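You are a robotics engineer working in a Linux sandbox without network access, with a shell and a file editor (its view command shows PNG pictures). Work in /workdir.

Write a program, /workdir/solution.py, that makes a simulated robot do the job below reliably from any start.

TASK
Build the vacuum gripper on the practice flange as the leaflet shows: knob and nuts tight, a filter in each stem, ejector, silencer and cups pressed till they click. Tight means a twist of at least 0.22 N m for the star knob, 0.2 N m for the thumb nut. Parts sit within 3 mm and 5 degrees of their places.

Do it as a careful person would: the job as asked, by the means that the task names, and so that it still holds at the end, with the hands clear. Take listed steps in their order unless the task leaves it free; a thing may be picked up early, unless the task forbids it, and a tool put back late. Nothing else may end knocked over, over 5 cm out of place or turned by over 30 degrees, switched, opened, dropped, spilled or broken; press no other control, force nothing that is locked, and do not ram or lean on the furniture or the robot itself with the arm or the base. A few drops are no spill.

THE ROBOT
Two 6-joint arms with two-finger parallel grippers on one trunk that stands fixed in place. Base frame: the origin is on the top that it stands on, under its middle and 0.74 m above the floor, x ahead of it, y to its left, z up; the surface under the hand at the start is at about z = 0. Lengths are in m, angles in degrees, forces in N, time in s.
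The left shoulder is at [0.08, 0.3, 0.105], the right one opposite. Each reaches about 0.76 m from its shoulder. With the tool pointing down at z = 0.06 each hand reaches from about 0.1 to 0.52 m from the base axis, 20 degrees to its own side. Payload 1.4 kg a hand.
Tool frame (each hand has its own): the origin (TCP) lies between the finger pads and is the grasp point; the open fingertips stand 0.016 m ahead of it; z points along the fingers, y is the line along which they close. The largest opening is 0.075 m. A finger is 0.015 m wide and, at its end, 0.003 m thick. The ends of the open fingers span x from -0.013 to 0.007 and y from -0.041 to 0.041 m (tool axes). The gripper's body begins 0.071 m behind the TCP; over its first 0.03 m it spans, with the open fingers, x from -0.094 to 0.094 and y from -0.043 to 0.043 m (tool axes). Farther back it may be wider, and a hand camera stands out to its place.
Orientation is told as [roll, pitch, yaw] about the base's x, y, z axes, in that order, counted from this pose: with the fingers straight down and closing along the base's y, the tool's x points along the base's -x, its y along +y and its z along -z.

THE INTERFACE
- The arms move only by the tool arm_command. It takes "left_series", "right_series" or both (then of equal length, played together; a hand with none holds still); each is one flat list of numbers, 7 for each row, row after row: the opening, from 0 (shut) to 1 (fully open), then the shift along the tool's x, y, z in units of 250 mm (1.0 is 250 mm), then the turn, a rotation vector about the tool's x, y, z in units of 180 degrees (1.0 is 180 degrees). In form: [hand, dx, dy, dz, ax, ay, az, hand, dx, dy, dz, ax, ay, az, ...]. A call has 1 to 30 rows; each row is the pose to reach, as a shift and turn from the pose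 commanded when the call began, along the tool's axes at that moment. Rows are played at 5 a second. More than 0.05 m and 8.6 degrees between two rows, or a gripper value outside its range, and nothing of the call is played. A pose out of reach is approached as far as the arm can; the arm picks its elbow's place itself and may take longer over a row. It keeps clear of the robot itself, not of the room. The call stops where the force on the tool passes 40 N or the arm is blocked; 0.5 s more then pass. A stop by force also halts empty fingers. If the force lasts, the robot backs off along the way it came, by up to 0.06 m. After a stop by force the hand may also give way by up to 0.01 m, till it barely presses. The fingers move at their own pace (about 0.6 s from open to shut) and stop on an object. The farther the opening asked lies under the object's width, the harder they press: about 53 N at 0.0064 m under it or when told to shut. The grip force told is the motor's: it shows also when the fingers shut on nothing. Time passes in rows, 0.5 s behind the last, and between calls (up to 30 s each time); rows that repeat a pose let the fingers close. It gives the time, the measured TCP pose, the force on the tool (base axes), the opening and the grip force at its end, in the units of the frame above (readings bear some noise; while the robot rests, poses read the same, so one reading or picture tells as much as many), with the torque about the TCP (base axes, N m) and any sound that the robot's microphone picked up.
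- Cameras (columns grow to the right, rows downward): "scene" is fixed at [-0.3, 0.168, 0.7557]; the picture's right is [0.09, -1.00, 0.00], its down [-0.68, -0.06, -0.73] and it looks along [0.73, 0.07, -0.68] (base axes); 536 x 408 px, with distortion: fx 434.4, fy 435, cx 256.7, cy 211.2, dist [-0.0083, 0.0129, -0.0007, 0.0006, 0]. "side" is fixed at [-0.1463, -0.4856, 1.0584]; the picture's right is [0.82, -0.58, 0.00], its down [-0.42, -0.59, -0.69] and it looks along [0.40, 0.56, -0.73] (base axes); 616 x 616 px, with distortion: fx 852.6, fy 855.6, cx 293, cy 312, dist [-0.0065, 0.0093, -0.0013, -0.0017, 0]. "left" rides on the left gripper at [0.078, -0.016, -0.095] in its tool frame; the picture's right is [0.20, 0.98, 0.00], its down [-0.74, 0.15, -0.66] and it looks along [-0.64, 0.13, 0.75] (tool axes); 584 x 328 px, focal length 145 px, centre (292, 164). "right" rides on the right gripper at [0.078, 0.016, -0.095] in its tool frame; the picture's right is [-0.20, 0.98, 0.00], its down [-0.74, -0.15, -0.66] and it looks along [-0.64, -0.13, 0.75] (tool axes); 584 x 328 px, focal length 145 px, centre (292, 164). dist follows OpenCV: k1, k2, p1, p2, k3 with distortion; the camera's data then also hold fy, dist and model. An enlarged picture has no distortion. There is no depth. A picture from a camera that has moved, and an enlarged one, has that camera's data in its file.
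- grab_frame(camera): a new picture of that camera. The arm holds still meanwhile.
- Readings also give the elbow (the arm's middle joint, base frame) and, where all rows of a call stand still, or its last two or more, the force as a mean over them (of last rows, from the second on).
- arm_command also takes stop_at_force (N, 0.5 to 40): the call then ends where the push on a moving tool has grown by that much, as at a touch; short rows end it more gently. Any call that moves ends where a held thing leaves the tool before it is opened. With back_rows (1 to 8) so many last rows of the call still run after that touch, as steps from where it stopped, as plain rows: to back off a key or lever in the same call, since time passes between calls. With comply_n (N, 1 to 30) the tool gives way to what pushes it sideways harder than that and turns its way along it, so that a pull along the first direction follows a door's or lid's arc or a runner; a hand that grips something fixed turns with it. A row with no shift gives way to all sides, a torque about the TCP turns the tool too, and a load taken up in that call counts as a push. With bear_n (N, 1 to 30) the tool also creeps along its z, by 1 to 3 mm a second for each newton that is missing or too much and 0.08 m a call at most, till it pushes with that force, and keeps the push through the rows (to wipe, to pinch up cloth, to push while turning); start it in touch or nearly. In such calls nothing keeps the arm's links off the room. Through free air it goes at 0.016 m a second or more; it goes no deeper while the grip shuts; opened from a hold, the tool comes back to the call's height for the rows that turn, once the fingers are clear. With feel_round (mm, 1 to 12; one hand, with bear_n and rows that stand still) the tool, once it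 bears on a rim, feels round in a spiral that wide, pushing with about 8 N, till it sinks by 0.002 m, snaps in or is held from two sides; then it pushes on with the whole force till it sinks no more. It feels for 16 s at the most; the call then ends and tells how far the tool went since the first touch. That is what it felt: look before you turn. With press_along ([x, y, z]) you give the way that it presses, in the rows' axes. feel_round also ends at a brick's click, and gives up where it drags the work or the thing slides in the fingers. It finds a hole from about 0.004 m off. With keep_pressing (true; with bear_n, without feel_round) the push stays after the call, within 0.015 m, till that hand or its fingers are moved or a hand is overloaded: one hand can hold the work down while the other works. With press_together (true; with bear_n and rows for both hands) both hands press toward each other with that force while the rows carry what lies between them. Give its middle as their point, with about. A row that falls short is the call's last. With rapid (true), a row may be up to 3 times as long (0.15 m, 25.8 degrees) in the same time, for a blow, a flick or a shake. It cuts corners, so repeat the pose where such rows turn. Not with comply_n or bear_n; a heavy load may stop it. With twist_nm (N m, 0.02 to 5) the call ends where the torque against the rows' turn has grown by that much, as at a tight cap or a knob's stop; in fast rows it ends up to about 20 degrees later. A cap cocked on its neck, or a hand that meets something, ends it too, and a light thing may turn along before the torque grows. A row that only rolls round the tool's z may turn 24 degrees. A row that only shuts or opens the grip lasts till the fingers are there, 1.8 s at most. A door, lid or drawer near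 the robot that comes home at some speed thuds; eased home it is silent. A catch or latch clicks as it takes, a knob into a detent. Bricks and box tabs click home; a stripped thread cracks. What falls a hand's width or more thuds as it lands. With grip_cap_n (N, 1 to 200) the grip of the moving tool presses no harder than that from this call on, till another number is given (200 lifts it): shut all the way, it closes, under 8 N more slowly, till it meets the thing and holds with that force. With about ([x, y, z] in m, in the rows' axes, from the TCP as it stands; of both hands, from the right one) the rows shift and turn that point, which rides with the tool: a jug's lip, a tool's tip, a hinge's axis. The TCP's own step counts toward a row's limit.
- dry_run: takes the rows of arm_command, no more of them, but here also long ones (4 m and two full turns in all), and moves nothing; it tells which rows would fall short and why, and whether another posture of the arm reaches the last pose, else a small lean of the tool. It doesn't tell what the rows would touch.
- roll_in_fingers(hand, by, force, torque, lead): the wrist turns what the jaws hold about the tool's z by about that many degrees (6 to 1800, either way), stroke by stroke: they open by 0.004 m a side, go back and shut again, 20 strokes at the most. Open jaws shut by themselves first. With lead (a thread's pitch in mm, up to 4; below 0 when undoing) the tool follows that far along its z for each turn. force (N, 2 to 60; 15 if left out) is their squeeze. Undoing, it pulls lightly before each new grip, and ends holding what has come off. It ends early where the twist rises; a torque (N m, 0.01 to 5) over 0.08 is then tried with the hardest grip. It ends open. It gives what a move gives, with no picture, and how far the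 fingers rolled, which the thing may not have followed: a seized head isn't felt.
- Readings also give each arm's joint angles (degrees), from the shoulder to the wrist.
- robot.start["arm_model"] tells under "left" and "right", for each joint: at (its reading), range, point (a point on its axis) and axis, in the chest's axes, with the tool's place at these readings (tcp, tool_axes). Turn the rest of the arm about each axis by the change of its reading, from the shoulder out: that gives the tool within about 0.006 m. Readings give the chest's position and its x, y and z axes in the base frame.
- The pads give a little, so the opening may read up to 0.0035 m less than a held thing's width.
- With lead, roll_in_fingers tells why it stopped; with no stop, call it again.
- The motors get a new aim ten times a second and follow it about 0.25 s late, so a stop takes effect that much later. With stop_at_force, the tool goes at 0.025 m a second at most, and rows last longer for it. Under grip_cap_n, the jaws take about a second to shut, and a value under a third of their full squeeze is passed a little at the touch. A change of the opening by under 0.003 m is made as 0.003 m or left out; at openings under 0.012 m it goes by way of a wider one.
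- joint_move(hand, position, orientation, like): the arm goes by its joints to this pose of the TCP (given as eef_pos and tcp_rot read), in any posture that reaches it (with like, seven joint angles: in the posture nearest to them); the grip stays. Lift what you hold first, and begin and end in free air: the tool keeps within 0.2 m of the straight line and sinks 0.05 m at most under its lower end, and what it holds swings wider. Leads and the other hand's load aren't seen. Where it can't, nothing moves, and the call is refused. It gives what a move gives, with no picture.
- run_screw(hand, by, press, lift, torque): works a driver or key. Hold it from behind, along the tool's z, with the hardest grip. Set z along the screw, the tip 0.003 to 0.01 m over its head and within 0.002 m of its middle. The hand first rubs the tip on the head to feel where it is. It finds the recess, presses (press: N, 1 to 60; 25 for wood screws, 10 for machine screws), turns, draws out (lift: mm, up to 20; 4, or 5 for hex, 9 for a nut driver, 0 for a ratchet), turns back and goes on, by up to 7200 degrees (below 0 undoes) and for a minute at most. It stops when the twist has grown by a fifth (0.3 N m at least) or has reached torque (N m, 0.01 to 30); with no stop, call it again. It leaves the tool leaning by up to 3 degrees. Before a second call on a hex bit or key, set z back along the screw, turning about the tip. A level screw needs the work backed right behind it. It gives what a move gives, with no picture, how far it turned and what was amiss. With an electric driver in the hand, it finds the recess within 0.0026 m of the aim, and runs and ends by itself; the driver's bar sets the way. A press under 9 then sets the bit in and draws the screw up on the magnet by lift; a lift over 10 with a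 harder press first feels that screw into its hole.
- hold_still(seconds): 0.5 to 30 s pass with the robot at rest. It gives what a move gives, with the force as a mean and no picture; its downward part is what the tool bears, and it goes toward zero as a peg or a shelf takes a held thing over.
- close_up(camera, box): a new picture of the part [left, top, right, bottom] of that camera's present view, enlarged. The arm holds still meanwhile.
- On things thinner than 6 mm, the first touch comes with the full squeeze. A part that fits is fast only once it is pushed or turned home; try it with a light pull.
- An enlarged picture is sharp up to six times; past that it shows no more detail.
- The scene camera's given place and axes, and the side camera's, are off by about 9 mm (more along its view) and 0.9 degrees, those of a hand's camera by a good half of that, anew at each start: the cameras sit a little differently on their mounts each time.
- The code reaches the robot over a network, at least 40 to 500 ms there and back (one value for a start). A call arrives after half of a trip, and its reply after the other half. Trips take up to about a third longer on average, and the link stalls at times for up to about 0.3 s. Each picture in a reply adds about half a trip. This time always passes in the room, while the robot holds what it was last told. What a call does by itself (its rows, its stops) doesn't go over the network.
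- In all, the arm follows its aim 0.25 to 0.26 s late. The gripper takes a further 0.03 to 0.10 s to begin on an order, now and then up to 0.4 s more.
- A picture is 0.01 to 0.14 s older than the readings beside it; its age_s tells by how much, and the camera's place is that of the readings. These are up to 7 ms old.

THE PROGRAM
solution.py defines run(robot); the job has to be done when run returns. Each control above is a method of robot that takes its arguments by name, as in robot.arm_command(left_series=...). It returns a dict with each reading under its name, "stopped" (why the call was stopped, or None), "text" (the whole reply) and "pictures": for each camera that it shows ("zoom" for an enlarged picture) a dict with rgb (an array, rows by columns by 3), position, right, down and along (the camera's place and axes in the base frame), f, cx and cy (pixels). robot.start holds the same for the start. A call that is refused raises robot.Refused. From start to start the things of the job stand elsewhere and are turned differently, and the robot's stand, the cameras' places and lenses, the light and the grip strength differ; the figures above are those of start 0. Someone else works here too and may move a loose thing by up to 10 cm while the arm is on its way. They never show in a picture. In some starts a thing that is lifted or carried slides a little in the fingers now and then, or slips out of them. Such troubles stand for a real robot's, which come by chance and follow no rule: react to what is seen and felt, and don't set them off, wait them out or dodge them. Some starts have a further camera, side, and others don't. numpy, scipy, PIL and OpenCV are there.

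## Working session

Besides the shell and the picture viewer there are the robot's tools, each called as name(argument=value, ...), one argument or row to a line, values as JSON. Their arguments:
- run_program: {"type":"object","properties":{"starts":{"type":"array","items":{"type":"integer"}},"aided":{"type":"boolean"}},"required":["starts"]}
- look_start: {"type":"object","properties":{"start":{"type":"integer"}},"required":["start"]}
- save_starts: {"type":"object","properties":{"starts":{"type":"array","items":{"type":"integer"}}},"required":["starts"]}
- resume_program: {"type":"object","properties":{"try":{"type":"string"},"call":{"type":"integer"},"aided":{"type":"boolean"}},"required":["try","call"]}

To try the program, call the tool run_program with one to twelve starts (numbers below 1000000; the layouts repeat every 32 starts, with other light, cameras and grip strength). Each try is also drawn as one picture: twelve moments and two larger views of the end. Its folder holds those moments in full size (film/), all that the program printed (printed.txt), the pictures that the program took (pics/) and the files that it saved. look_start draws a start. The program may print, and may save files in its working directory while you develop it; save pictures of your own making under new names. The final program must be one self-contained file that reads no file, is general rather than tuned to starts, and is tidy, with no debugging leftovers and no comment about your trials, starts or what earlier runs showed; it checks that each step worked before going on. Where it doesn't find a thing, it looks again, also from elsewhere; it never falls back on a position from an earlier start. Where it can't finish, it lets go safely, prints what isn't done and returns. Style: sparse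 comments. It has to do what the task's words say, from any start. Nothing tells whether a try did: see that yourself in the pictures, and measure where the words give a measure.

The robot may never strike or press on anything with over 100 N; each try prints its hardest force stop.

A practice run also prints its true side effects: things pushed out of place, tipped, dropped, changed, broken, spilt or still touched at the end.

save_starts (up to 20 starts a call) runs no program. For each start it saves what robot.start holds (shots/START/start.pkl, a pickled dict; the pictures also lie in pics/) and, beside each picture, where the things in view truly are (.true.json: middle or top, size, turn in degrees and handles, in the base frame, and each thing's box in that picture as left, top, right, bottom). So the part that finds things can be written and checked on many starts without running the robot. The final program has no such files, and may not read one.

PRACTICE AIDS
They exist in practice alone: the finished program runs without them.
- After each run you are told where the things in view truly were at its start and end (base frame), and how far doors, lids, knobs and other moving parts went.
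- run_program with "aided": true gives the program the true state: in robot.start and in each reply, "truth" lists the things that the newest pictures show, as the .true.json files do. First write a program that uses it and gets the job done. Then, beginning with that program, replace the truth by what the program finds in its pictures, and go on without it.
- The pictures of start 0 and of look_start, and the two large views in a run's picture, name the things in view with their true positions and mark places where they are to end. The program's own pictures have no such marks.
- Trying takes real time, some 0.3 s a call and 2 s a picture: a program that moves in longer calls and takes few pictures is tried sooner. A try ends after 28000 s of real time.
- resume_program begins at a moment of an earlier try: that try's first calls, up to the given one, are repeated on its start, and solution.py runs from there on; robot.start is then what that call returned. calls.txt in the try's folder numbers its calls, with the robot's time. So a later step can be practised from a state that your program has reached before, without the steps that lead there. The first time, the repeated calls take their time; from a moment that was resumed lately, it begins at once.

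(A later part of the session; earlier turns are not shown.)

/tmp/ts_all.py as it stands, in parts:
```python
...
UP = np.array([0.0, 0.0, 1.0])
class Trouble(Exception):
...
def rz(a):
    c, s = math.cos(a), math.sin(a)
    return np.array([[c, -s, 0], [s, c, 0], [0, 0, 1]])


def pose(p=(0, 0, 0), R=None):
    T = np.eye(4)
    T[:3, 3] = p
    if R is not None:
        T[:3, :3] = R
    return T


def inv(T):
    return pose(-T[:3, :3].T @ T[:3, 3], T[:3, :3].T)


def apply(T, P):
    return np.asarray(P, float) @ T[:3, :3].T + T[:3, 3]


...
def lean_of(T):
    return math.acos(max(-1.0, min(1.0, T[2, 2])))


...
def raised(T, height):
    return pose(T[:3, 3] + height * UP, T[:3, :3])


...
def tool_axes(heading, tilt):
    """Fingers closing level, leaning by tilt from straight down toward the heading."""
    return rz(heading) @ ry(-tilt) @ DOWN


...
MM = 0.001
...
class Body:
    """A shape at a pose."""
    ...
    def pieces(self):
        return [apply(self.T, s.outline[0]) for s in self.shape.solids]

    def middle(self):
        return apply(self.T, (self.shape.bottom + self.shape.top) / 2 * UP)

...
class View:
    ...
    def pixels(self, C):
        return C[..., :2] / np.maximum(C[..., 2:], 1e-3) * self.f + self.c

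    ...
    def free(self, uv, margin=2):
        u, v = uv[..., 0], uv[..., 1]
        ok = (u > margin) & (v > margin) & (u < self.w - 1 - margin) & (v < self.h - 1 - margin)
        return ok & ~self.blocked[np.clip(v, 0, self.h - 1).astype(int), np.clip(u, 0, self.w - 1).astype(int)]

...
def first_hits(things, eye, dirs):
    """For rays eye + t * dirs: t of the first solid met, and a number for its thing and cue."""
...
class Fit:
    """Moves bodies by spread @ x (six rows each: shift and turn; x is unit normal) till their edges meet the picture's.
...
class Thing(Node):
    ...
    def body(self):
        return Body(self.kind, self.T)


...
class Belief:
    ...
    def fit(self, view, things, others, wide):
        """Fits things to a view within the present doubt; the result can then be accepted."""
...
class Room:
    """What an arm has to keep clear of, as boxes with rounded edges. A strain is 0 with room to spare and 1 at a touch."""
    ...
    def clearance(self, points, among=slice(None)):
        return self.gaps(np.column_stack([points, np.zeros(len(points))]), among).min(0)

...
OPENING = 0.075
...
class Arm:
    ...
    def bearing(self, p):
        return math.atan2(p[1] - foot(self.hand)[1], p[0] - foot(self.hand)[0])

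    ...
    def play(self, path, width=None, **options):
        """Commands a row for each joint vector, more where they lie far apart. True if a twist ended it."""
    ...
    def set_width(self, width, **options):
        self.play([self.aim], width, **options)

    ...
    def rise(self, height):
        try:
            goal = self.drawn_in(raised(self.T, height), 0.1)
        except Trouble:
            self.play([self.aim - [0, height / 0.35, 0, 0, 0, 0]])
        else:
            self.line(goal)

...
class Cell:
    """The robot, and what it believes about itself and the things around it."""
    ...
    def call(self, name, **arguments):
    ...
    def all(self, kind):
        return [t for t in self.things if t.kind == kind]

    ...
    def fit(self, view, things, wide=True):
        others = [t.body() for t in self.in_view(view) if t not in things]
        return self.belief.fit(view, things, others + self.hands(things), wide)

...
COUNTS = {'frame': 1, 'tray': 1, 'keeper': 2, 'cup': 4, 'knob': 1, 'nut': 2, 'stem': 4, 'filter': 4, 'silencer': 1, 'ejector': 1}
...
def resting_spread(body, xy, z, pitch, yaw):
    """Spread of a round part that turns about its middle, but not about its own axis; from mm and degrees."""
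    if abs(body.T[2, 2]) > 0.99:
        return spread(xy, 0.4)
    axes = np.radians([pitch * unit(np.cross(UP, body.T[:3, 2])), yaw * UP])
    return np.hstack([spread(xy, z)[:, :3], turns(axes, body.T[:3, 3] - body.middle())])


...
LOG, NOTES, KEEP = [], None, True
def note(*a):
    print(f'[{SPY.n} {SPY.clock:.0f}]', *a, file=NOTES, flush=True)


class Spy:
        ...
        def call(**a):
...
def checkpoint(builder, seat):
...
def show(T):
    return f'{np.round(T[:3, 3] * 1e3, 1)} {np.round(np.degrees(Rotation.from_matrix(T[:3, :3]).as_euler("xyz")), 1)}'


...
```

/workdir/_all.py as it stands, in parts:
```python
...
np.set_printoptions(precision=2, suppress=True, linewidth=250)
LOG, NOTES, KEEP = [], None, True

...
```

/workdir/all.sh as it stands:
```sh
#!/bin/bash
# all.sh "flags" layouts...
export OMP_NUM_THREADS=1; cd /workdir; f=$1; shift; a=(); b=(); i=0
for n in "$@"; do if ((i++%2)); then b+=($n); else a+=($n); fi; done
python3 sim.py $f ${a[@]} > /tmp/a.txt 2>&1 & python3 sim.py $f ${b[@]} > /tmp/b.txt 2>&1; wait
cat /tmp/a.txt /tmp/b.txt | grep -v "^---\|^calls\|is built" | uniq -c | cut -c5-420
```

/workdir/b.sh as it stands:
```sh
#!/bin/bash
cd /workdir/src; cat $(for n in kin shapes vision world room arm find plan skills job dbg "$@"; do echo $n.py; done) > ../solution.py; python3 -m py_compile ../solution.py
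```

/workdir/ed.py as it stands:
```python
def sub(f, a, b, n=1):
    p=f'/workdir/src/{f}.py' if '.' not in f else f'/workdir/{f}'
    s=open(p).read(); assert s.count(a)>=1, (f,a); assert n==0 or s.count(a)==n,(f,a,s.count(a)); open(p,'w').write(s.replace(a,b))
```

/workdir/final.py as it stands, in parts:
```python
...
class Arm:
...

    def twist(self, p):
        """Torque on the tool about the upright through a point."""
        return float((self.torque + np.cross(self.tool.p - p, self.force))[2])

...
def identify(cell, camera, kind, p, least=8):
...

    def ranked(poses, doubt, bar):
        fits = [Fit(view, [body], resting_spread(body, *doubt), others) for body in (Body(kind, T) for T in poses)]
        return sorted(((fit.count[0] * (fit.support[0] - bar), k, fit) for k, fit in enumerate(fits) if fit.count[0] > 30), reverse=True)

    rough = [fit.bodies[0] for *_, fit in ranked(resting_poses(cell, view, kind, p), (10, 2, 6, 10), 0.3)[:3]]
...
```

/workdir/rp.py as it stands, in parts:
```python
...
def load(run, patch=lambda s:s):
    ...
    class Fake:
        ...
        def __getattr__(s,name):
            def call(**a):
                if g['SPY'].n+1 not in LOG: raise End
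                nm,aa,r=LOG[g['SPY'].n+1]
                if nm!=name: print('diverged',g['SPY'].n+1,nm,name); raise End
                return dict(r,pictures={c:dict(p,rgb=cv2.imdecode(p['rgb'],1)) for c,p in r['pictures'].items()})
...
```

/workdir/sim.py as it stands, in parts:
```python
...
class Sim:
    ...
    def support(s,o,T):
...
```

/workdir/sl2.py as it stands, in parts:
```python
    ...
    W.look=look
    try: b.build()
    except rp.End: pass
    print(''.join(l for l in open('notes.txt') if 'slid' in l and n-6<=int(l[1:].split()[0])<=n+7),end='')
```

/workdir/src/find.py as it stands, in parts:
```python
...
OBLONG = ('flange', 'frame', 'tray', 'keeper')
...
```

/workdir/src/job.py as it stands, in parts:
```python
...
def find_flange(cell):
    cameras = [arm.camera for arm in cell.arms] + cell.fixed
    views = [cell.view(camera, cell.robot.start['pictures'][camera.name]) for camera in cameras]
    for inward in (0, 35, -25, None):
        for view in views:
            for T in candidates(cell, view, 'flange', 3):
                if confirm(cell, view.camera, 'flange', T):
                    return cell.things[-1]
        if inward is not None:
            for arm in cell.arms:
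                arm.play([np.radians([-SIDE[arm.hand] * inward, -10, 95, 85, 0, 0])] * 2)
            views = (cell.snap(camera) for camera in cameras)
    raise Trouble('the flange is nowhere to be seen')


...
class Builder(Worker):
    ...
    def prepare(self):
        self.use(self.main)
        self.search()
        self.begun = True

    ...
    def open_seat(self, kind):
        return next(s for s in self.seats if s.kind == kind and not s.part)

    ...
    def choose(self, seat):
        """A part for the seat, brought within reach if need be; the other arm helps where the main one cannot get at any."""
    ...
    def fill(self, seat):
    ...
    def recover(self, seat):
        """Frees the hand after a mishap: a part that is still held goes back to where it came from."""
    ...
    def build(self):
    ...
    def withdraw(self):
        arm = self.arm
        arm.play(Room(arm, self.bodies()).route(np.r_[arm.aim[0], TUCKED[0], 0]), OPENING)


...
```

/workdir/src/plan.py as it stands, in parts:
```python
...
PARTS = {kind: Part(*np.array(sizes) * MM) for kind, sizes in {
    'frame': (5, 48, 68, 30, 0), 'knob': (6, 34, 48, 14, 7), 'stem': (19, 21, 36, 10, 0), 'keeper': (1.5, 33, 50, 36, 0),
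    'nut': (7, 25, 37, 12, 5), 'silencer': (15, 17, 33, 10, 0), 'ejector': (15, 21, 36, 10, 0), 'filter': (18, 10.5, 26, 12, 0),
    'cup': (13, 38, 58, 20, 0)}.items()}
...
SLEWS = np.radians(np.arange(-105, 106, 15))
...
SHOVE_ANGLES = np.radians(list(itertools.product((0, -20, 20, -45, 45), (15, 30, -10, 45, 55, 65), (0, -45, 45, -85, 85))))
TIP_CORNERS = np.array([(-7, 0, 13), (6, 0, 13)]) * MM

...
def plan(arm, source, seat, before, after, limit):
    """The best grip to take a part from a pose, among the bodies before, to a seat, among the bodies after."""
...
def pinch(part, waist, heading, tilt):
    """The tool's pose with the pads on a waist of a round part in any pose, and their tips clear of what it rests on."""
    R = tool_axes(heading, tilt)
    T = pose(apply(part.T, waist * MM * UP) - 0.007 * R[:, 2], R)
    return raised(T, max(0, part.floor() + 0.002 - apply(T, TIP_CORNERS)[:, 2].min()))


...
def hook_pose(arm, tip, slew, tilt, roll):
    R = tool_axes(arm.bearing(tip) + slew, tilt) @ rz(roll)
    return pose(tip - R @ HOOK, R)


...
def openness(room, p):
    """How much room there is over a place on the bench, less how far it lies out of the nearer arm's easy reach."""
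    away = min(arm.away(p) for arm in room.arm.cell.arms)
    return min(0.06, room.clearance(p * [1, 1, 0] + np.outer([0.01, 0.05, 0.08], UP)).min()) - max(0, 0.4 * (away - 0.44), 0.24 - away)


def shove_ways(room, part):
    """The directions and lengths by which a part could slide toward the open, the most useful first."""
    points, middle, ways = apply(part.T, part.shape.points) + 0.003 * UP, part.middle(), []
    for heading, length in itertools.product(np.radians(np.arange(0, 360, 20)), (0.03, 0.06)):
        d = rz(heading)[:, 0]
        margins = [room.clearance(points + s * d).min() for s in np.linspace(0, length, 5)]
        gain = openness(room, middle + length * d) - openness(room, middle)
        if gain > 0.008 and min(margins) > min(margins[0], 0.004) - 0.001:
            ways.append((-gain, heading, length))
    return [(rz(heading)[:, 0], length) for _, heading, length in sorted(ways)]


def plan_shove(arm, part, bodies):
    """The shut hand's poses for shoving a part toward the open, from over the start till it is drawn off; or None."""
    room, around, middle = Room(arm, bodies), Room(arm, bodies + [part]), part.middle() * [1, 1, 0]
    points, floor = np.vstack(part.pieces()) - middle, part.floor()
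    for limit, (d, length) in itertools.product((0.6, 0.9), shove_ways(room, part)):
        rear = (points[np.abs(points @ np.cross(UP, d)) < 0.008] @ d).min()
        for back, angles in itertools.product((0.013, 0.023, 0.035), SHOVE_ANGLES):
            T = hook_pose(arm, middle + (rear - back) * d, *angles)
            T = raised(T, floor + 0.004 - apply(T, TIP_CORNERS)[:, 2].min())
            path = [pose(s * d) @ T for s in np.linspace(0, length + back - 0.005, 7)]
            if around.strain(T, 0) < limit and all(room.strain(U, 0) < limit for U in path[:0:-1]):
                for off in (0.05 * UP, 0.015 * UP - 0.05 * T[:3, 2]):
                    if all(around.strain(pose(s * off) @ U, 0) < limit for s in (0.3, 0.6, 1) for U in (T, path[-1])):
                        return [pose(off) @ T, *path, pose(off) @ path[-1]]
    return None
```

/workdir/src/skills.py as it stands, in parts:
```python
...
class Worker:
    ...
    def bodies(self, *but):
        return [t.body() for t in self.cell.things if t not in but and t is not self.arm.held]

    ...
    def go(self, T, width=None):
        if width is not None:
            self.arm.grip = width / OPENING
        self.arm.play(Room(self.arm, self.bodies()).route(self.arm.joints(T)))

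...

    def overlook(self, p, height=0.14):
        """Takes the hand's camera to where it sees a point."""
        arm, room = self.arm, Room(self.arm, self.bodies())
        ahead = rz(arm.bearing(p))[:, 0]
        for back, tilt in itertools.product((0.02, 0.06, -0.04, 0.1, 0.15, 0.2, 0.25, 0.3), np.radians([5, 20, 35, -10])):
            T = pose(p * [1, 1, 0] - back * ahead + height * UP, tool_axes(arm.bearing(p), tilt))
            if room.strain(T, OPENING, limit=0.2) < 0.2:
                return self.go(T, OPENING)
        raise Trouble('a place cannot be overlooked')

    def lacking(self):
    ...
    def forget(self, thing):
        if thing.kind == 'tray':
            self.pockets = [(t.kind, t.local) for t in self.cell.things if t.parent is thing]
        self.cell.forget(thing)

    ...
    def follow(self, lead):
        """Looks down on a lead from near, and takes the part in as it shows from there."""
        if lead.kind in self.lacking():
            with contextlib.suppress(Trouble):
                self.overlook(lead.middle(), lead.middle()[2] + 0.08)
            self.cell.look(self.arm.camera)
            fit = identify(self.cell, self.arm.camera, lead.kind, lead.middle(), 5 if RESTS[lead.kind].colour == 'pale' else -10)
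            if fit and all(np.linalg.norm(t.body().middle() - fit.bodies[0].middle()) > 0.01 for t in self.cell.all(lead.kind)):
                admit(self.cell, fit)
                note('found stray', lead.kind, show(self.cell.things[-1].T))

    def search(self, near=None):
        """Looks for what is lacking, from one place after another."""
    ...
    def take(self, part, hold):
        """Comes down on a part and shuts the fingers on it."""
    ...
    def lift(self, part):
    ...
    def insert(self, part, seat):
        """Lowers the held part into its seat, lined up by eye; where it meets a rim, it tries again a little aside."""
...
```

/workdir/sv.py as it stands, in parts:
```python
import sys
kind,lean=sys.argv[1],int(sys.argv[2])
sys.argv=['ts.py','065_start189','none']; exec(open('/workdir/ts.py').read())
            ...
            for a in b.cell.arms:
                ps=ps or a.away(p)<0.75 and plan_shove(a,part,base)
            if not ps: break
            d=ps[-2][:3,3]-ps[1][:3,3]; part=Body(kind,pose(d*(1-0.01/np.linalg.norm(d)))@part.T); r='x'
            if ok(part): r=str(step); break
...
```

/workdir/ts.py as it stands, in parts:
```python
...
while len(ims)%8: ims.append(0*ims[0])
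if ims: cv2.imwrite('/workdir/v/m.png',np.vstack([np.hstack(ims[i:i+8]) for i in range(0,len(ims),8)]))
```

```bash
cd /workdir && rm -f v/*.png; cat > /tmp/a.py <<'E'
import pickle,cv2,numpy as np
L={n:(nm,a,r) for n,nm,a,r in pickle.load(open('/workdir/runs/066_start189/log.pkl','rb'))}
ims=[]
for n in (384,394,396,399,404,407,418,421):
    p=list(L[n][2]['pictures'].values())[0]; im=cv2.imdecode(p['rgb'],1)[:,:,::-1]
    s=328/im.shape[0]; im=cv2.resize(im,None,fx=s,fy=s); c=np.zeros((328,584,3),np.uint8); c[:,:im.shape[1]]=im[:328,:584]
    cv2.putText(c,f"{n} {L[n][1]['camera']}",(4,16),0,0.6,(0,0,255),2); ims.append(c)
cv2.imwrite('/workdir/v/m.png',np.vstack([np.hstack(ims[i:i+2]) for i in range(0,8,2)]))
E
python3 /tmp/a.py; grep -n "\[39[3-9] \|\[40[0-7] " runs/066_start189/notes.txt | cut -c1-170
```

```text
27:[394 770]    look left flan93/260 fram94/469 tray100/91 stem75/175 stem71/169 filt100/37 filt100/37 knob80/107 stem75/104 x2 1 
28:[394 770] leaflet left 0.39 [  0. 290.   0.] [ 0.   0.  -0.5]
29:[395 770]    look left flan98/142 fram98/220 tray100/65 stem81/175 stem55/36 filt100/37 filt94/37 knob66/30 x2 2 
30:[395 770]    patch stem [466. 138.  15.] 0.19
31:[395 770]    patch stem [562. 294.  15.] 0.13
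32:[395 770]    patch stem [452.  -6.  15.] 0.11
33:[395 770]    patch stem [552.  92.  15.] 0.09
34:[396 770]      guess 0.84/129 21 [424.68 163.    73.34] lean 0 yaw 0
35:[396 770]      guess 0.82/175 38 [424.72 163.01  73.25] lean 0 yaw 0
36:[396 770]      guess 0.37/38 -9 [460.73 159.82  12.96] lean 95 yaw -93
37:[396 770] route [(0, 7)] cost 3 worst 0.00
38:[398 777]    look left flan96/252 fram95/500 tray100/112 stem64/181 stem56/178 filt100/39 filt100/39 filt100/38 filt100/17 ejec88/67 cup100/66 knob68/107 keep0/28 stem
39:[399 777]      guess 0.78/152 16 [424.69 162.96  73.43] lean 0 yaw 0
40:[399 777]      guess 0.86/160 41 [424.76 162.94  73.33] lean 0 yaw 0
41:[399 777]      guess 0.57/75 -2 [430.59 161.72  70.9 ] lean 96 yaw -10
42:[400 777]    look side flan100/16 fram100/203 cup91/121 tray100/127 stem93/106 stem100/12 filt100/37 filt100/37 filt100/35 filt100/12 ejec100/119 cup100/107 cup100/162
43:[400 777] leaflet side 0.50 [  4. 292.   0.] [0. 0. 0.]
44:[401 777]    loosened keeper 0.00 -> 0.00
45:[401 777]    look side keep0/251 x2 0 UNSOUND
46:[401 777] gone keeper [329.3 391.3   0.1] [  0.  -0. 108.]
47:[401 777]    candidate keeper [778.4 791.2   0. ] [ 0.  0. 45.] 0.54
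48:[402 777]    look side keep0/250 x2 0 UNSOUND
49:[403 777]    look side fram96/58 tray85/56 stem78/106 filt83/37 filt81/37 x2 8 
50:[403 777]    patch stem [460. 144.  15.] 0.29
51:[404 777]      guess 0.74/97 6 [451.1  153.22  15.88] lean 95 yaw 138
52:[404 777]      guess 0.75/96 14 [451.86 154.53  13.11] lean 95 yaw 138
53:[404 777]      guess 0.47/94 -12 [449.39 156.55  13.1 ] lean 95 yaw 139
54:[404 777] route [(0, 7)] cost 3 worst 0.16
55:[406 789]    look left flan95/247 fram91/500 tray100/112 stem69/178 stem68/159 filt100/38 filt100/38 filt100/38 filt100/17 cup100/63 knob78/108 stem81/159 x2 1 
56:[407 789]      guess 0.84/119 19 [424.58 163.08  73.57] lean 0 yaw 0
57:[407 789]      guess 0.83/115 26 [424.69 163.06  73.37] lean 0 yaw 0
58:[407 789]      guess 0.33/54 -14 [423.3  160.35  82.54] lean 180 yaw 0
```

View /workdir/v/m.png

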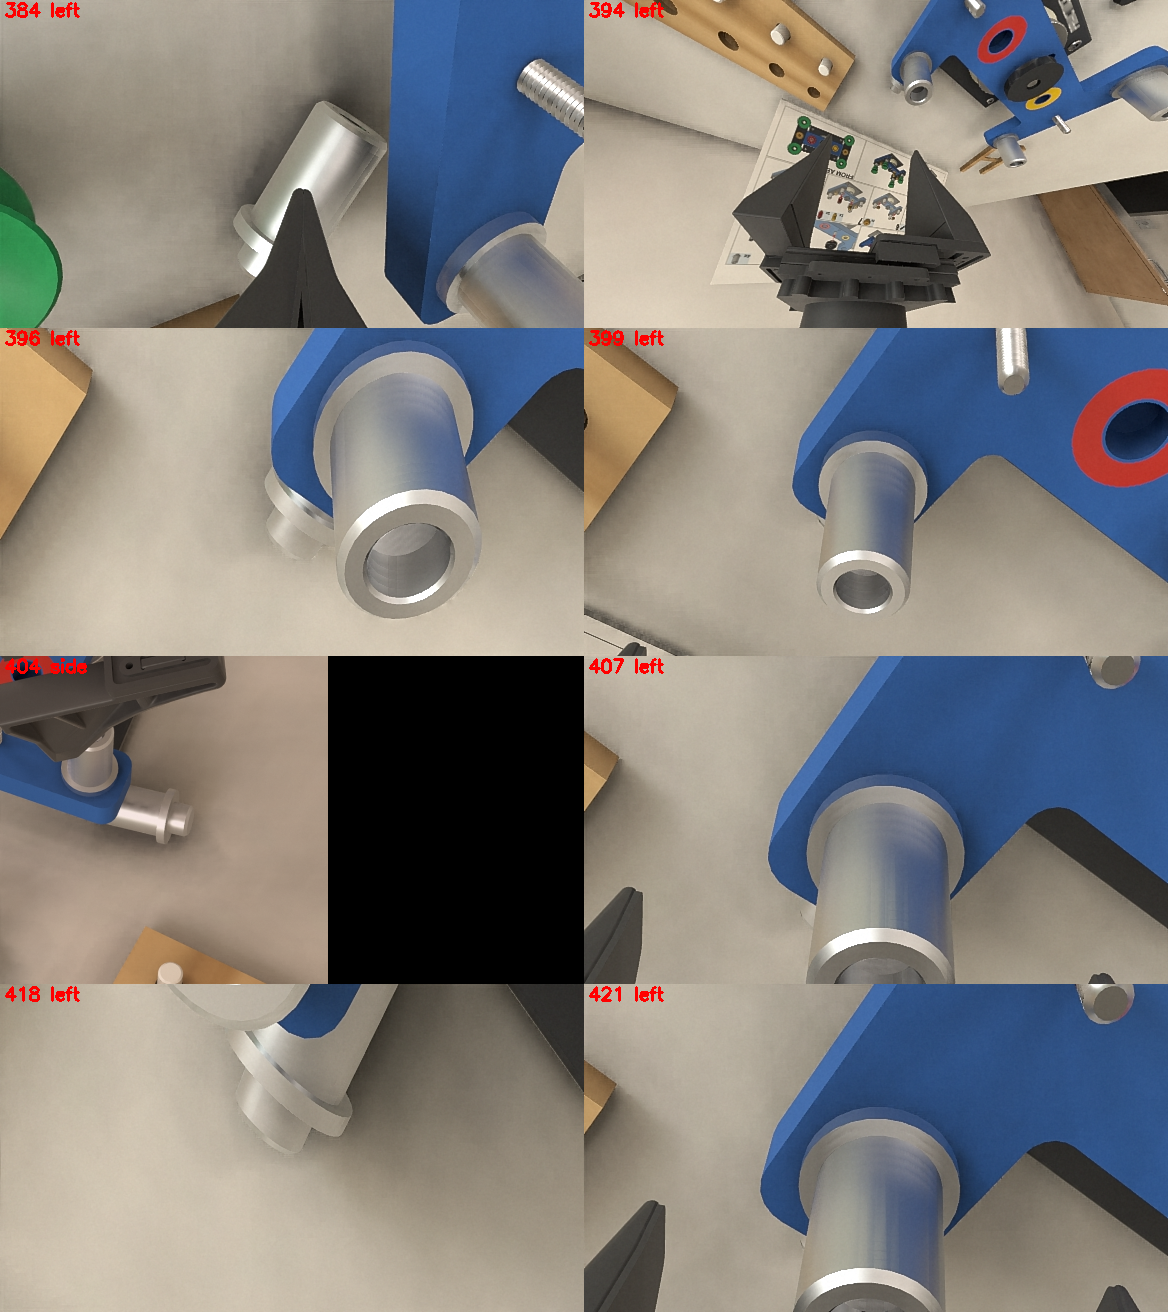

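```bash
cd /workdir && cat >> src/plan.py <<'E'


def plan_slide(arm, part, bodies):
    """The hand's poses for pinching a round part wherever it sticks out and sliding it toward the open; or None."""
    room, around, axis, opening = Room(arm, bodies), Room(arm, bodies + [part]), part.T[:3, 2], PARTS[part.kind].opening
    headings = arm.bearing(part.middle()) + SLEWS if abs(axis[2]) > 0.99 else math.atan2(axis[1], axis[0]) + np.array([0, math.pi])
    waists = np.linspace(part.shape.bottom / MM + 4, part.shape.top / MM - 4, 5)
    holds = [pinch(part, *angles) for angles in itertools.product(waists, headings, SLIDING_TILTS)]
    holds = sorted((around.strain(T, opening), k, T) for k, T in enumerate(holds))
    for limit, (d, length) in itertools.product((0.6, 0.9), shove_ways(room, part)):
        for T in (T for strain, _, T in holds if strain < limit):
            path = [pose(s * d) @ T for s in np.linspace(0, length, 5)]
            if all(room.strain(U, opening) < limit for U in path[:0:-1]):
                for off in (0.05 * UP, 0.015 * UP - 0.05 * T[:3, 2], -0.05 * T[:3, 2]):
                    if all(around.strain(pose(s * off) @ U, opening) < limit for s in (0.3, 0.6, 1) for U in (T, path[-1])):
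                        return [pose(off) @ T, *path, pose(off) @ path[-1]]
    return None
E
python3 - <<'E'
import sys; sys.path.insert(0,'/workdir')
from ed import sub
sub('plan', "TIP_CORNERS =", "SLIDING_TILTS = np.radians(range(-54, 55, 9))\nTIP_CORNERS =")
s=open('/workdir/sv.py').read()
s=s.replace("kind,lean=sys.argv[1],int(sys.argv[2])","kind,lean,how=sys.argv[1],int(sys.argv[2]),sys.argv[3]").replace("plan_shove(a,part,base)","g['plan_'+how](a,part,base)").replace("(1-0.01/np.linalg.norm(d))","(1-(how=='shove')*0.01/np.linalg.norm(d))")
open('/workdir/sv.py','w').write(s)
E
(timeout 560 python3 sv.py stem 95 slide > /tmp/s1.txt 2>&1 & timeout 560 python3 sv.py nut 0 slide > /tmp/s2.txt 2>&1; wait); cat /tmp/s1.txt /tmp/s2.txt
```

```text
 0.15  X X 1 . X . . . . . . # # # #
 0.12  1 . X X X X X X X . . # # # #
 0.09  X . X X X X . X . . . . # # #
 0.06  X X X X X X # # # # 1 . . . .
 0.03  X X 1 X X # # # # # 1 1 . . .
 0.00  X X . X X # # # # # 1 X . . .
-0.03  X X . 1 X # # # # # 1 X . . .
-0.06  . . . X 1 # # # # 1 1 . . . .
-0.09  . . . . 1 . 1 . . . 1 . . . .
-0.12  . . . . . . . . . . . . . . .
-0.15  . . . . . . . . . . . . . . .
-0.18  . . . . . . . . . . . . . . .
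stem 95 47.560250759124756
 0.15  1 1 . . . . . . . . . . # # #
 0.12  1 . . . . . . . . . . . # # #
 0.09  . . . X . . . . . . . . # # #
 0.06  . . . X X # # # # # 1 . . . .
 0.03  . . . X X # # # # # X . . . .
 0.00  . . . X X # # # # # X . . . .
-0.03  . . . . X # # # # # X . . . .
-0.06  . . . . 1 # # # # # 1 . . . .
-0.09  . . . . . . . . . . . . . . .
-0.12  . . . . . . . . . . . . . . .
-0.15  . . . . . . . . . . . . . . .
-0.18  . . . . . . . . . . . . . . .
nut 0 49.530943632125854
```

```bash
cd /workdir && python3 - <<'E'
import sys; sys.path.insert(0,'/workdir')
from ed import sub
s=open('src/plan.py').read()
s=s[:s.index('\n\ndef plan_slide')]
s=s.replace("SLIDING_TILTS = np.radians(range(-54, 55, 9))\n","")
open('src/plan.py','w').write(s)
sub('plan','''    """The directions and lengths by which a part could slide toward the open, the most useful first."""
    points, middle, ways = apply(part.T, part.shape.points) + 0.003 * UP, part.middle(), []
    for heading, length in itertools.product(np.radians(np.arange(0, 360, 20)), (0.03, 0.06)):
''','''    """The directions and lengths by which a part could go toward the open, the most useful first.
    A lying part goes only along its axis or across it."""
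    points, middle, ways = apply(part.T, part.shape.points) + 0.003 * UP, part.middle(), []
    headings = math.atan2(part.T[1, 2], part.T[0, 2]) + np.radians(range(0, 360, 90 if abs(part.T[2, 2]) < 0.5 else 20))
    for heading, length in itertools.product(headings, (0.025, 0.045, 0.07)):
''')
sub('plan','''        rear = (points[np.abs(points @ np.cross(UP, d)) < 0.008] @ d).min()
        for back, angles in itertools.product((0.013, 0.023, 0.035), SHOVE_ANGLES):
            T = hook_pose(arm, middle + (rear - back) * d, *angles)
''','''        side = np.cross(UP, d)
        rear, half = (points[np.abs(points @ side) < 0.008] @ d).min(), np.abs(points @ side).max()
        for share, back, angles in itertools.product((0, 0.3, -0.3), (0.014, 0.028), SHOVE_ANGLES):
            T = hook_pose(arm, middle + (rear - back) * d + share * half * side, *angles)
''')
E
(timeout 570 python3 sv.py stem 95 shove > /tmp/s1.txt 2>&1 & timeout 570 python3 sv.py cup 0 shove > /tmp/s2.txt 2>&1; wait); cat /tmp/s1.txt /tmp/s2.txt; sed -n 150,277p src/vision.py
```

```text
Traceback (most recent call last):
  File "/workdir/sv.py", line 29, in <module>
    ps=ps or a.away(p)<0.75 and g['plan_'+how](a,part,base)
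                                ~~~~~~~~~~~~~~^^^^^^^^^^^^^
  File "/tmp/ts_all.py", line 1802, in plan_shove
    rear, half = (points[np.abs(points @ side) < 0.008] @ d).min(), np.abs(points @ side).max()
                 ~~~~~~~~~~~~~~~~~~~~~~~~~~~~~~~~~~~~~~~~~~~~~~~^^
ValueError: zero-size array to reduction operation minimum which has no identity
 0.15  1 X . . . . . . . . . . # # #
 0.12  X . X X X X . . . . . . # # #
 0.09  . . X X X . . . . 1 1 . # # #
    is_mark = out.any(1)
    mine = owner == cues
    grain = 5 * MM * C[:, 2] / np.linalg.norm(C, axis=1)
    behind = np.where(mine[0], depth[1], depth[0]) > C[:, 2] - 0.3 * grain
    front = np.where(mine[0], depth[0], depth[1]) > C[:, 2] - 2 * grain
    beyond = np.where(mine[0], owner[1], owner[0])
    beyond = np.where(beyond < 0, 15, beyond % 16)
    outline = (mine[0] != mine[1]) & behind & front & ((beyond != cues) | (cues == ANY))
    keep = np.where(is_mark, (depth.min(0) > C[:, 2] - 0.5 * grain) & ((own_eye[2] > P[:, 2]) == (P[:, 2] > 0)), outline)
    outward = ((view.pixels(apply(to_camera, P + 1e-4 * out)) - uv) * normal).sum(1) > 0
    borrow = ~is_mark & np.isin(cues, (DARK, WHITE)) & (beyond < DARK)
    normal = normal * np.where(np.where(is_mark, outward, mine[0]) != borrow, 1, -1)[:, None]
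    cues = np.where(borrow, beyond, cues)
    keep = np.flatnonzero(keep)
    if len(keep) > most:
        keep = keep[np.linspace(0, len(keep) - 1, most).astype(int)]
    return P[keep], normal[keep], cues[keep]


def pixel_motion(view, P):
    """Pixels of world points and their change with the points' places."""
    C = apply(inv(view.T), P)
    A = np.zeros((len(P), 2, 3))
    A[:, 0, 0], A[:, 1, 1] = view.f[0] / C[:, 2], view.f[1] / C[:, 2]
    A[:, :, 2] = -view.f * C[:, :2] / C[:, 2:] ** 2
    return view.pixels(C), A @ view.T[:3, :3].T


def twist_motion(A, arms):
    return np.concatenate([A, np.cross(arms[:, None, :], A)], 2)


def strength(fall):
    fall = np.maximum(fall - 0.02, 0)
    return fall / (fall + 0.08)


def search(view, uv, normal, cues, J, guesses=1500):
    """The change x (unit normal prior) whose pixel shifts J x put the most samples on edges."""
    rng = np.random.default_rng(0)
    if len(uv) > 260:
        pick = np.linspace(0, len(uv) - 1, 260).astype(int)
        uv, normal, cues, J = uv[pick], normal[pick], cues[pick], J[pick]
    _, gain, axes = np.linalg.svd(J.reshape(-1, J.shape[2]) / math.sqrt(len(J)), full_matrices=False)
    X = rng.normal(size=(guesses, len(gain))) * np.where(np.arange(len(gain)) < 2, 1.3, 0.8) @ axes
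    X[0] = 0
    blur = min([b for b in (1, 1.5, 2, 3, 4, 6) if b > gain[0] / 8] + [8])
    while True:
        moved = uv[:, None] + np.moveaxis(J @ X.T, 2, 1)
        score = strength(view.falls(moved, normal, cues, blur)).mean(0) - 0.004 * (X * X).sum(1)
        best = X[np.argsort(-score)[:12]]
        if blur == 1 and len(X) < guesses:
            return best[0]
        scatter = np.minimum(1.0 * blur / np.maximum(gain, 1e-6), 0.5)
        X = np.repeat(best, 40, 0) + (rng.normal(size=(480, len(gain))) * scatter) @ axes
        X[::40] = best
        blur = max([b for b in (1.5, 2, 3, 4, 6) if b < 0.7 * blur] + [1])


def settle(view, uv, normal, cues, J, x, pulls):
    """Robust least squares from the change x on: the new x, its covariance, and which samples lie on edges."""
    offsets = np.arange(-5, 5.01, 0.5)
    fall = view.falls(uv[:, None] + normal[:, None] * offsets[:, None], normal, cues, 1)
    a, b, c = fall[:, :-2], fall[:, 1:-1], fall[:, 2:]
    peak = np.where((b >= a) & (b > c) & (b > 0.35 * fall.max(1, keepdims=True)), strength(b), 0)
    where = offsets[1:-1] + 0.25 * (a - c) / np.minimum(a - 2 * b + c, -1e-6)
    N = (normal[:, :, None] * J).sum(1)
    share = min(1.0, 60 / len(uv))
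    step = np.zeros(len(x))
    rows = np.arange(len(uv))
    for width in (2.5, 2.0, 1.5, 1.2, 1.0, 1.0):
        like = peak / (1 + ((where - (N @ step)[:, None]) / width) ** 2) ** 2
        k = like.argmax(1)
        weight, target = like[rows, k] * pulls, np.where(like[rows, k] > 0, where[rows, k], 0)
        H = N.T @ (N * (weight * share / 0.5 ** 2)[:, None]) + np.eye(len(x))
        step = np.linalg.solve(H, N.T @ (weight * share / 0.5 ** 2 * target) - x)
    found = (peak[rows, k] > 0.25) & (np.abs(target - N @ step) < 1.5)
    return x + step, np.linalg.inv(H), found


class Fit:
    """Moves bodies by spread @ x (six rows each: shift and turn; x is unit normal) till their edges meet the picture's.
    A body's support is the share of its visible edges that were found; bodies with little support don't pull."""

    def __init__(self, view, bodies, spread, others=(), wide=True):
        self.view, self.bodies, scene = view, bodies, list(bodies) + list(others)
        self.spreads = spread.reshape(len(bodies), 6, -1)
        self.origins = [b.T for b in bodies]
        self.x, self.cov = np.zeros(spread.shape[1]), np.eye(spread.shape[1])
        self.support, self.count = np.zeros(len(bodies)), np.zeros(len(bodies), int)
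        pulls = np.ones(len(bodies))
        for turn in range(3):
            if turn < 2:
                self.edges = [visible_edges(view, b, scene) for b in bodies]
            uv, normal, cues, J, whose = self.samples()
            if len(uv) < 8:
                return
            if turn == 0 and wide:
                self.place(search(view, uv, normal, cues, J))
                continue
            x, self.cov, self.found = settle(view, uv, normal, cues, J, self.x, pulls[whose])
            self.place(x)
            self.count = np.bincount(whose, minlength=len(bodies))
            self.support = np.bincount(whose, self.found, len(bodies)) / np.maximum(self.count, 1)
            pulls = self.support > 0.25

    def sound(self):
        pulls = self.support > 0.25
        found = self.support[pulls] @ self.count[pulls]
        return found >= max(20, 0.55 * self.count[pulls].sum(), 0.25 * self.count.sum())

    def place(self, x):
        self.x = x
        for body, origin, spread in zip(self.bodies, self.origins, self.spreads):
            body.T = nudged(origin, spread @ x)

    def samples(self):
        out = []
        for k, (body, spread, (P, normal, cues)) in enumerate(zip(self.bodies, self.spreads, self.edges)):
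            P = apply(body.T, P)
            uv, A = pixel_motion(self.view, P)
            out.append((uv, normal, cues, twist_motion(A, P - body.T[:3, 3]) @ spread, np.full(len(P), k)))
        return joined(out)


def spread(xy=0.0, z=0.0, tilt=0.0, yaw=0.0):
    """Spread of a pose, from mm and degrees."""
    return np.diag([xy * MM, xy * MM, z * MM, *np.radians([tilt, tilt, yaw])])
```

```bash
cd /workdir && python3 - <<'E'
import sys; sys.path.insert(0,'/workdir')
from ed import sub
s=open('src/plan.py').read()
s=s[:s.index('def shove_ways')]+'''def shove_ways(room, part):
    """The headings and lengths by which a part could go toward the open, the most useful first.
    A lying or oblong part goes only lengthwise or crosswise."""
    points, middle, ways = apply(part.T, part.shape.points) + 0.003 * UP, part.middle(), []
    x, y, _ = part.T[:3, 0 if part.kind in OBLONG else 2]
    headings = math.atan2(y, x) + np.radians(range(0, 360, 90 if math.hypot(x, y) > 0.5 else 20))
    for heading, length in itertools.product(headings, (0.025, 0.045, 0.07)):
        d = rz(heading)[:, 0]
        margins = [room.clearance(points + s * d).min() for s in np.linspace(0, length, 5)]
        gain = openness(room, middle + length * d) - openness(room, middle)
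        if gain > 0.008 and min(margins) > min(margins[0], 0.004) - 0.001:
            ways.append((-gain, heading, length))
    return [way for _, *way in sorted(ways)]


def shove_starts(room, part, heading):
    """Poses of the shut hand behind a part, the roomiest first: their strain, how far behind, and the pose."""
    line = pose(part.middle() * [1, 1, 0], rz(heading))
    points, floor, found = apply(inv(line), np.vstack(part.pieces())), part.floor(), []
    rear, width = points[:, 0].min(), np.ptp(points[:, 1])
    for aside, back, angles in itertools.product((0, 0.008, -0.008) if width > 0.045 else (0,), (0.014, 0.028), SHOVE_ANGLES):
        T = hook_pose(room.arm, apply(line, [rear - back, aside, 0]), *angles)
        T = raised(T, floor + 0.004 - apply(T, TIP_CORNERS)[:, 2].min())
        strain = room.strain(T, 0)
        found += [(strain + 10 * (back + abs(aside)), len(found), strain, back, T)] * bool(strain < 1)
    return [start for _, _, *start in sorted(found)]


def plan_shove(arm, part, bodies):
    """The shut hand's poses for shoving a part toward the open, from over the start till it is drawn off; or None."""
    room, around, starts = Room(arm, bodies), Room(arm, bodies + [part]), {}
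    for heading, length in shove_ways(room, part):
        if heading not in starts:
            starts[heading] = shove_starts(around, part, heading)
        for limit, (strain, back, T) in itertools.product((0.5, 0.85), starts[heading]):
            path = [pose(s * rz(heading)[:, 0]) @ T for s in np.linspace(0, length + back - 0.005, 7)]
            if strain < limit and all(room.strain(U, 0) < limit for U in path[:0:-1]):
                for off in (0.05 * UP, 0.015 * UP - 0.05 * T[:3, 2]):
                    if all(around.strain(pose(s * off) @ U, 0) < limit for s in (0.3, 0.6, 1) for U in (T, path[-1])):
                        return [pose(off) @ T, *path, pose(off) @ path[-1]]
    return None
'''
open('src/plan.py','w').write(s)
E
(timeout 570 python3 sv.py stem 95 shove > /tmp/s1.txt 2>&1 & timeout 570 python3 sv.py cup 0 shove > /tmp/s2.txt 2>&1; wait); cat /tmp/s1.txt /tmp/s2.txt; sed -n 1,60p src/find.py
```

```text
 0.15  X X 1 . 1 . . . . . . # # # #
 0.12  X . 2 X X X X X X . . # # # #
 0.09  X . 1 X X X . 1 . . . . # # #
 0.06  X X X 1 X X # # # # 1 . . . .
 0.03  x X X X X # # # # # 1 1 . . .
 0.00  1 1 . X X # # # # # 2 1 . . .
-0.03  2 1 . X X # # # # # 1 1 . . .
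-0.06  . . . 1 1 # # # # X 1 . . . .
-0.09  . . . . 1 . 1 . . . 1 . . . .
-0.12  . . . . . . . . . . . . . . .
-0.15  . . . . . . . . . . . . . . .
-0.18  . . . . . . . . . . . . . . .
stem 95 118.02504658699036
 0.15  X X . . . . . . . . . . # # #
 0.12  X . X X X X . . . . . . # # #
 0.09  . . X X X . . . . X 1 . # # #
 0.06  . . X X X # # # # X 1 1 . . .
 0.03  . . X X X # # # # X X 1 . . .
 0.00  . . . X X # # # # X 2 1 . . .
-0.03  . . . X X # # # # X 1 1 . . .
-0.06  . . . 1 1 # # # . 1 1 1 . . .
-0.09  . . . . 1 . . . . . 1 . . . .
-0.12  . . . . . . . . . . . . . . .
-0.15  . . . . . . . . . . . . . . .
-0.18  . . . . . . . . . . . . . . .
cup 0 178.62474727630615


# ---------------------------------------------------------------- finding things

COUNTS = {'frame': 1, 'tray': 1, 'keeper': 2, 'cup': 4, 'knob': 1, 'nut': 2, 'stem': 4, 'filter': 4, 'silencer': 1, 'ejector': 1}

# For each kind that stands on the table: its colour, and the height (mm) at which its outline is sought.
STOCK = {'flange': ('dark', 7), 'frame': ('blue', 14), 'tray': ('wood', 13), 'keeper': ('dark', 14), 'cup': ('green', 20),
         'knob': ('dark', 11), 'nut': ('yellow', 11)}
POCKETS = ([('stem', (48 * k - 96, 25, TRAY_TOP)) for k in range(4)] + [('filter', (48 * k - 96, -25, 4)) for k in range(4)]
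           + [('silencer', (96, -25, TRAY_TOP)), ('ejector', (96, 25, TRAY_TOP))])
RED_AT = {'frame': (PORT_AT, 0, FRAME_THICK), 'tray': (96, 25, 30)}
OBLONG = ('flange', 'frame', 'tray', 'keeper')

# Coloured patches on the leaflet and points on its rules, in mm from its middle.
PRINT = {'green': [(83, -80), (166, -80), (83, -131), (166, -131), (-40, -69), (-61, -86), (7, -88), (-11, -106), (-113, -64)],
         'blue': [(-77, 84), (-54, 76), (-31, 68), (110, -105), (136, -105)], 'dark': [(-183, 69), (-122, 62), (-150, 52), (55, 80)]}
RULES = ([(x, y) for x in (-200, -100, 0, 100, 200) for y in range(-135 if abs(x) > 100 else -45, 120, 15)]
         + [(x, y) for x in range(-190, 200, 30) for y in (122, 34, -55, -143)])


def grown(image, by):
    return cv2.dilate(np.float32(image), np.ones((2 * by + 1,) * 2))


def sharpness(view):
    """Above 0 at edges, but not in soft shadows or in the picture's grain."""
    fine, coarse = (np.linalg.norm(view.slope(WHITE, blur), axis=2) for blur in (1, 3))
    return fine - 0.5 * coarse - 0.012 - 2 * np.percentile(fine, 35)


def colour_map(view, colour):
    """From 1 where the picture has that colour to -1 where it hasn't. Pale things stand out only by their edges."""
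    image = cv2.GaussianBlur(view.image, (0, 0), 0.7)
    level = image.mean(2)
    r, g, b = np.moveaxis(image / (level[..., None] + 0.05), 2, 0)
    tint = np.abs(r - b) + np.abs(g - (r + b) / 2)
    excess = {'blue': lambda: b - r - 0.5, 'green': lambda: g - (r + b) / 2 - 0.3, 'red': lambda: r - g - 0.8, 'wood': lambda: r - b - 0.25,
              'yellow': lambda: np.minimum((r + g) / 2 - b - 0.55, 0.8 - r + g),
              'dark': lambda: np.minimum(0.5 - level, 0.4 - tint),
              'pale': lambda: np.minimum(grown(np.minimum(level - 0.45, 0.35 - tint), 3), 8 * grown(sharpness(view), 1))}[colour]()
    return np.clip(excess / 0.1, -1, 1)


def sample(view, image, P):
    C = apply(inv(view.T), P)
    uv = np.where(C[..., 2:] > 0.03, view.pixels(C), -9).clip(-9, 9999).astype(np.float32)
    return cv2.remap(image, uv, None, cv2.INTER_LINEAR)


def template(kind, yaw, pitch):
    """Weights that add up to 1/2 over a kind's coloured outline and to -1/2 over a ring round it."""
    shape = SHAPES[kind]
    n = int((shape.radius + 0.022) / pitch)
    P = np.dstack([*np.meshgrid(*[np.arange(-n, n + 1) * pitch] * 2), np.zeros((2 * n + 1,) * 2)]) @ rz(yaw)
    own, other = np.zeros((2, 2 * n + 1, 2 * n + 1), bool)
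    for solid in shape.solids:
        mask = own if solid.cue == STOCK[kind][0] else other
        mask |= solid.inside(P + solid.centre[2] * UP)
    away = cv2.distanceTransform(np.uint8(~own), cv2.DIST_L2, 3) * pitch
```

```bash
cd /workdir && python3 - <<'E'
import sys; sys.path.insert(0,'/workdir')
from ed import sub
sub('skills','''    def overlook(self, p, height=0.14):
        """Takes the hand's camera to where it sees a point."""
        arm, room = self.arm, Room(self.arm, self.bodies())
        ahead = rz(arm.bearing(p))[:, 0]
        for back, tilt in itertools.product((0.02, 0.06, -0.04, 0.1, 0.15, 0.2, 0.25, 0.3), np.radians([5, 20, 35, -10])):
            T = pose(p * [1, 1, 0] - back * ahead + height * UP, tool_axes(arm.bearing(p), tilt))
            if room.strain(T, OPENING, limit=0.2) < 0.2:
                return self.go(T, OPENING)
        raise Trouble('a place cannot be overlooked')
''','''    def overlook(self, p, height=0.14, target=None):
        """Takes the hand's camera to where it sees a point, or as much as it can of a target there."""
        arm, room, found = self.arm, Room(self.arm, self.bodies()), []
        for aside, back, tilt in itertools.product(ASIDES if target else [0], BACKS, np.radians([5, 20, 35, -10])):
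            T = pose(p * [1, 1, 0] + rz(arm.bearing(p)) @ [-back, aside, height], tool_axes(arm.bearing(p), tilt))
            if room.strain(T, OPENING, limit=0.2) < 0.2:
                share = arm.would_see(T, target, self.bodies()) if target else 1
                found.append((share - math.hypot(back, aside), len(found), T))
                if share > 0.75:
                    break
        if not found:
            raise Trouble('a place cannot be overlooked')
        if target: note('  overlook', len(found), '%.2f %.2f' % (found[0][0], max(found)[0]), show(max(found)[2]))
        self.go(max(found)[2], OPENING)
''')
sub('skills',"PECKS =","ASIDES, BACKS = (0, 0.05, -0.05, 0.1, -0.1), (0.02, 0.06, -0.04, 0.1, 0.15, 0.2, 0.25, 0.3, -0.08)\nPECKS =")
sub('skills',"self.overlook(lead.middle(), lead.middle()[2] + 0.08)","self.overlook(lead.middle(), lead.middle()[2] + 0.08, lead)")
sub('skills',"""            if fit and all(np.linalg.norm(t.body().middle() - fit.bodies[0].middle()) > 0.01 for t in self.cell.all(lead.kind)):
""","""            if fit:
""")
sub('arm','''    def twist(self, p):''','''    def would_see(self, T, target, bodies):
        """The share of a target that the hand's camera would have in sight from a pose, with the fingers open."""
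        lens, eye, points = self.camera.lens, T @ self.camera.local, apply(target.T, target.shape.points)
        fingers = [Body(f.kind, T @ pose([0, sign * OPENING / 2, 0])) for f, sign in zip(self.fingers, (1, -1))]
        depth, _ = first_hits(bodies + fingers, eye[:3, 3], points - eye[:3, 3])
        return ((depth > 0.98) & lens.free(lens.pixels(apply(inv(eye), points)), 15)).mean()

    def twist(self, p):''')
sub('find','''    def ranked(poses, doubt, bar):
        fits = [Fit(view, [body], resting_spread(body, *doubt), others) for body in (Body(kind, T) for T in poses)]
        return sorted(((fit.count[0] * (fit.support[0] - bar), k, fit) for k, fit in enumerate(fits) if fit.count[0] > 30), reverse=True)
''','''    def new(body):
        return all(np.linalg.norm(t.body().middle() - body.middle()) > max(0.01, body.shape.radius) for t in cell.all(kind))

    def ranked(poses, doubt, bar):
        fits = [Fit(view, [body], resting_spread(body, *doubt), others) for body in (Body(kind, T) for T in poses)]
        fits = [fit for fit in fits if fit.count[0] > 30 and new(fit.bodies[0])]
        return sorted(((fit.count[0] * (fit.support[0] - bar), k, fit) for k, fit in enumerate(fits)), reverse=True)
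''')
sub('dbg',"""        def call(**a):
""","""        def call(**a):
            if self.n > BUDGET[0]: raise Spent()
""")
sub('dbg',"LOG, NOTES, KEEP = [], None, True","LOG, NOTES, KEEP, BUDGET = [], None, True, [1700]\n\n\nclass Spent(Exception):\n    pass")
sub('r',"    try:\n        b.build()","    BUDGET[0] = SPY.n + 200\n    try:\n        b.build()")
E
cat > src/e.py <<'E'


def main(robot):
    cell = Cell(robot); b = Builder(cell, find_flange(cell)); b.prepare()
    rng = np.random.default_rng(int(abs(robot.start['left_eef_pos'][0]) * 1e4) + SEED)
    seats = b.seats
    b.seats = seats
    for seat in seats[:5]:
        for _ in range(5):
            if seat.done: break
            try:
                b.fill(seat)
            except Trouble as t:
                print('  ', t)
                with contextlib.suppress(Trouble): b.recover(seat)
    loose = b.loose
    kinds = ['stem'] + list(rng.permutation(['nut', 'filter', 'cup', 'silencer', 'ejector', 'keeper']))
    for kind in map(str, kinds):
        b.loose = loose
        seat = b.open_seat(kind)
        BUDGET[0] = SPY.n + 100
        try:
            part = b.choose(seat)
            arm = b.arm
            b.take(part, seat.grip.hold); b.lift(part)
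            for _ in range(30):
                a = rng.uniform(-2.4, 0.9)
                at = np.clip(np.array([math.cos(a), math.sin(a)]) * 0.3, [-0.104, -0.068], [0.104, 0.068]) + rng.uniform(0.012, 0.035) * np.array([math.cos(a), math.sin(a)])
                p = apply(b.fitted[0].T, [*at, 0.115 - part.shape.bottom])
                T = pose(p, rz(arm.bearing(p) - arm.bearing(part.p)) @ part.T[:3, :3]) @ inv(part.local)
                if Room(arm, b.bodies()).strain(T, 0.06) < 0.3: break
            b.go(T)
            arm.line(raised(T, -0.012))
        except (Trouble, Spent) as t:
            print(kind, 'not carried', t)
            BUDGET[0] = SPY.n + 100
            with contextlib.suppress(Trouble): b.recover(seat)
            continue
        spared = [t for t in loose(kind)]
        arm.held = None
        b.forget(part)
        note('DROPPED', kind, p, 'at', at)
        result, n0, found = 'failed', SPY.n, None
        BUDGET[0] = SPY.n + 260
        try:
            arm.set_width(0.06); arm.play([arm.aim] * 4); arm.rise(0.03)
            b.search(arm.tool.p)
            mine = [t for t in loose(kind) if t not in spared]
            found = [(np.round(apply(inv(b.fitted[0].T), t.body().middle()) * 1e3).tolist(), round(math.degrees(lean_of(t.T)))) for t in mine]
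            del b.loose
            checkpoint(b, seat)
            b.loose = lambda k=None: [t for t in loose(k) if k is None or t not in spared]
            for _ in range(3):
                try:
                    b.fill(seat) if kind == 'stem' else b.choose(seat)
                    result = 'ok'
                    break
                except Trouble as t:
                    note('TROUBLE', t); result = str(t)
                    with contextlib.suppress(Trouble): b.recover(seat)
        except Trouble as t:
            result = str(t)
        except Spent:
            result = 'too long'
        print(kind, found, result, SPY.n - n0, 'calls, till', SPY.n); note('RESULT', kind, result)
        BUDGET[0] = SPY.n + 50
        if b.arm.held or SPY.n > 1150: break
        if result != 'ok':
            COUNTS[kind] = len(cell.all(kind))
    b.withdraw()


SEED = 0
E
./b.sh r; ./all.sh mock 4 2>&1 | tail -3; ./b.sh r
```

```text
  1 4: sim 1202s pics 178 aside 3 drags 1 troubles 0 BAD [] []
```

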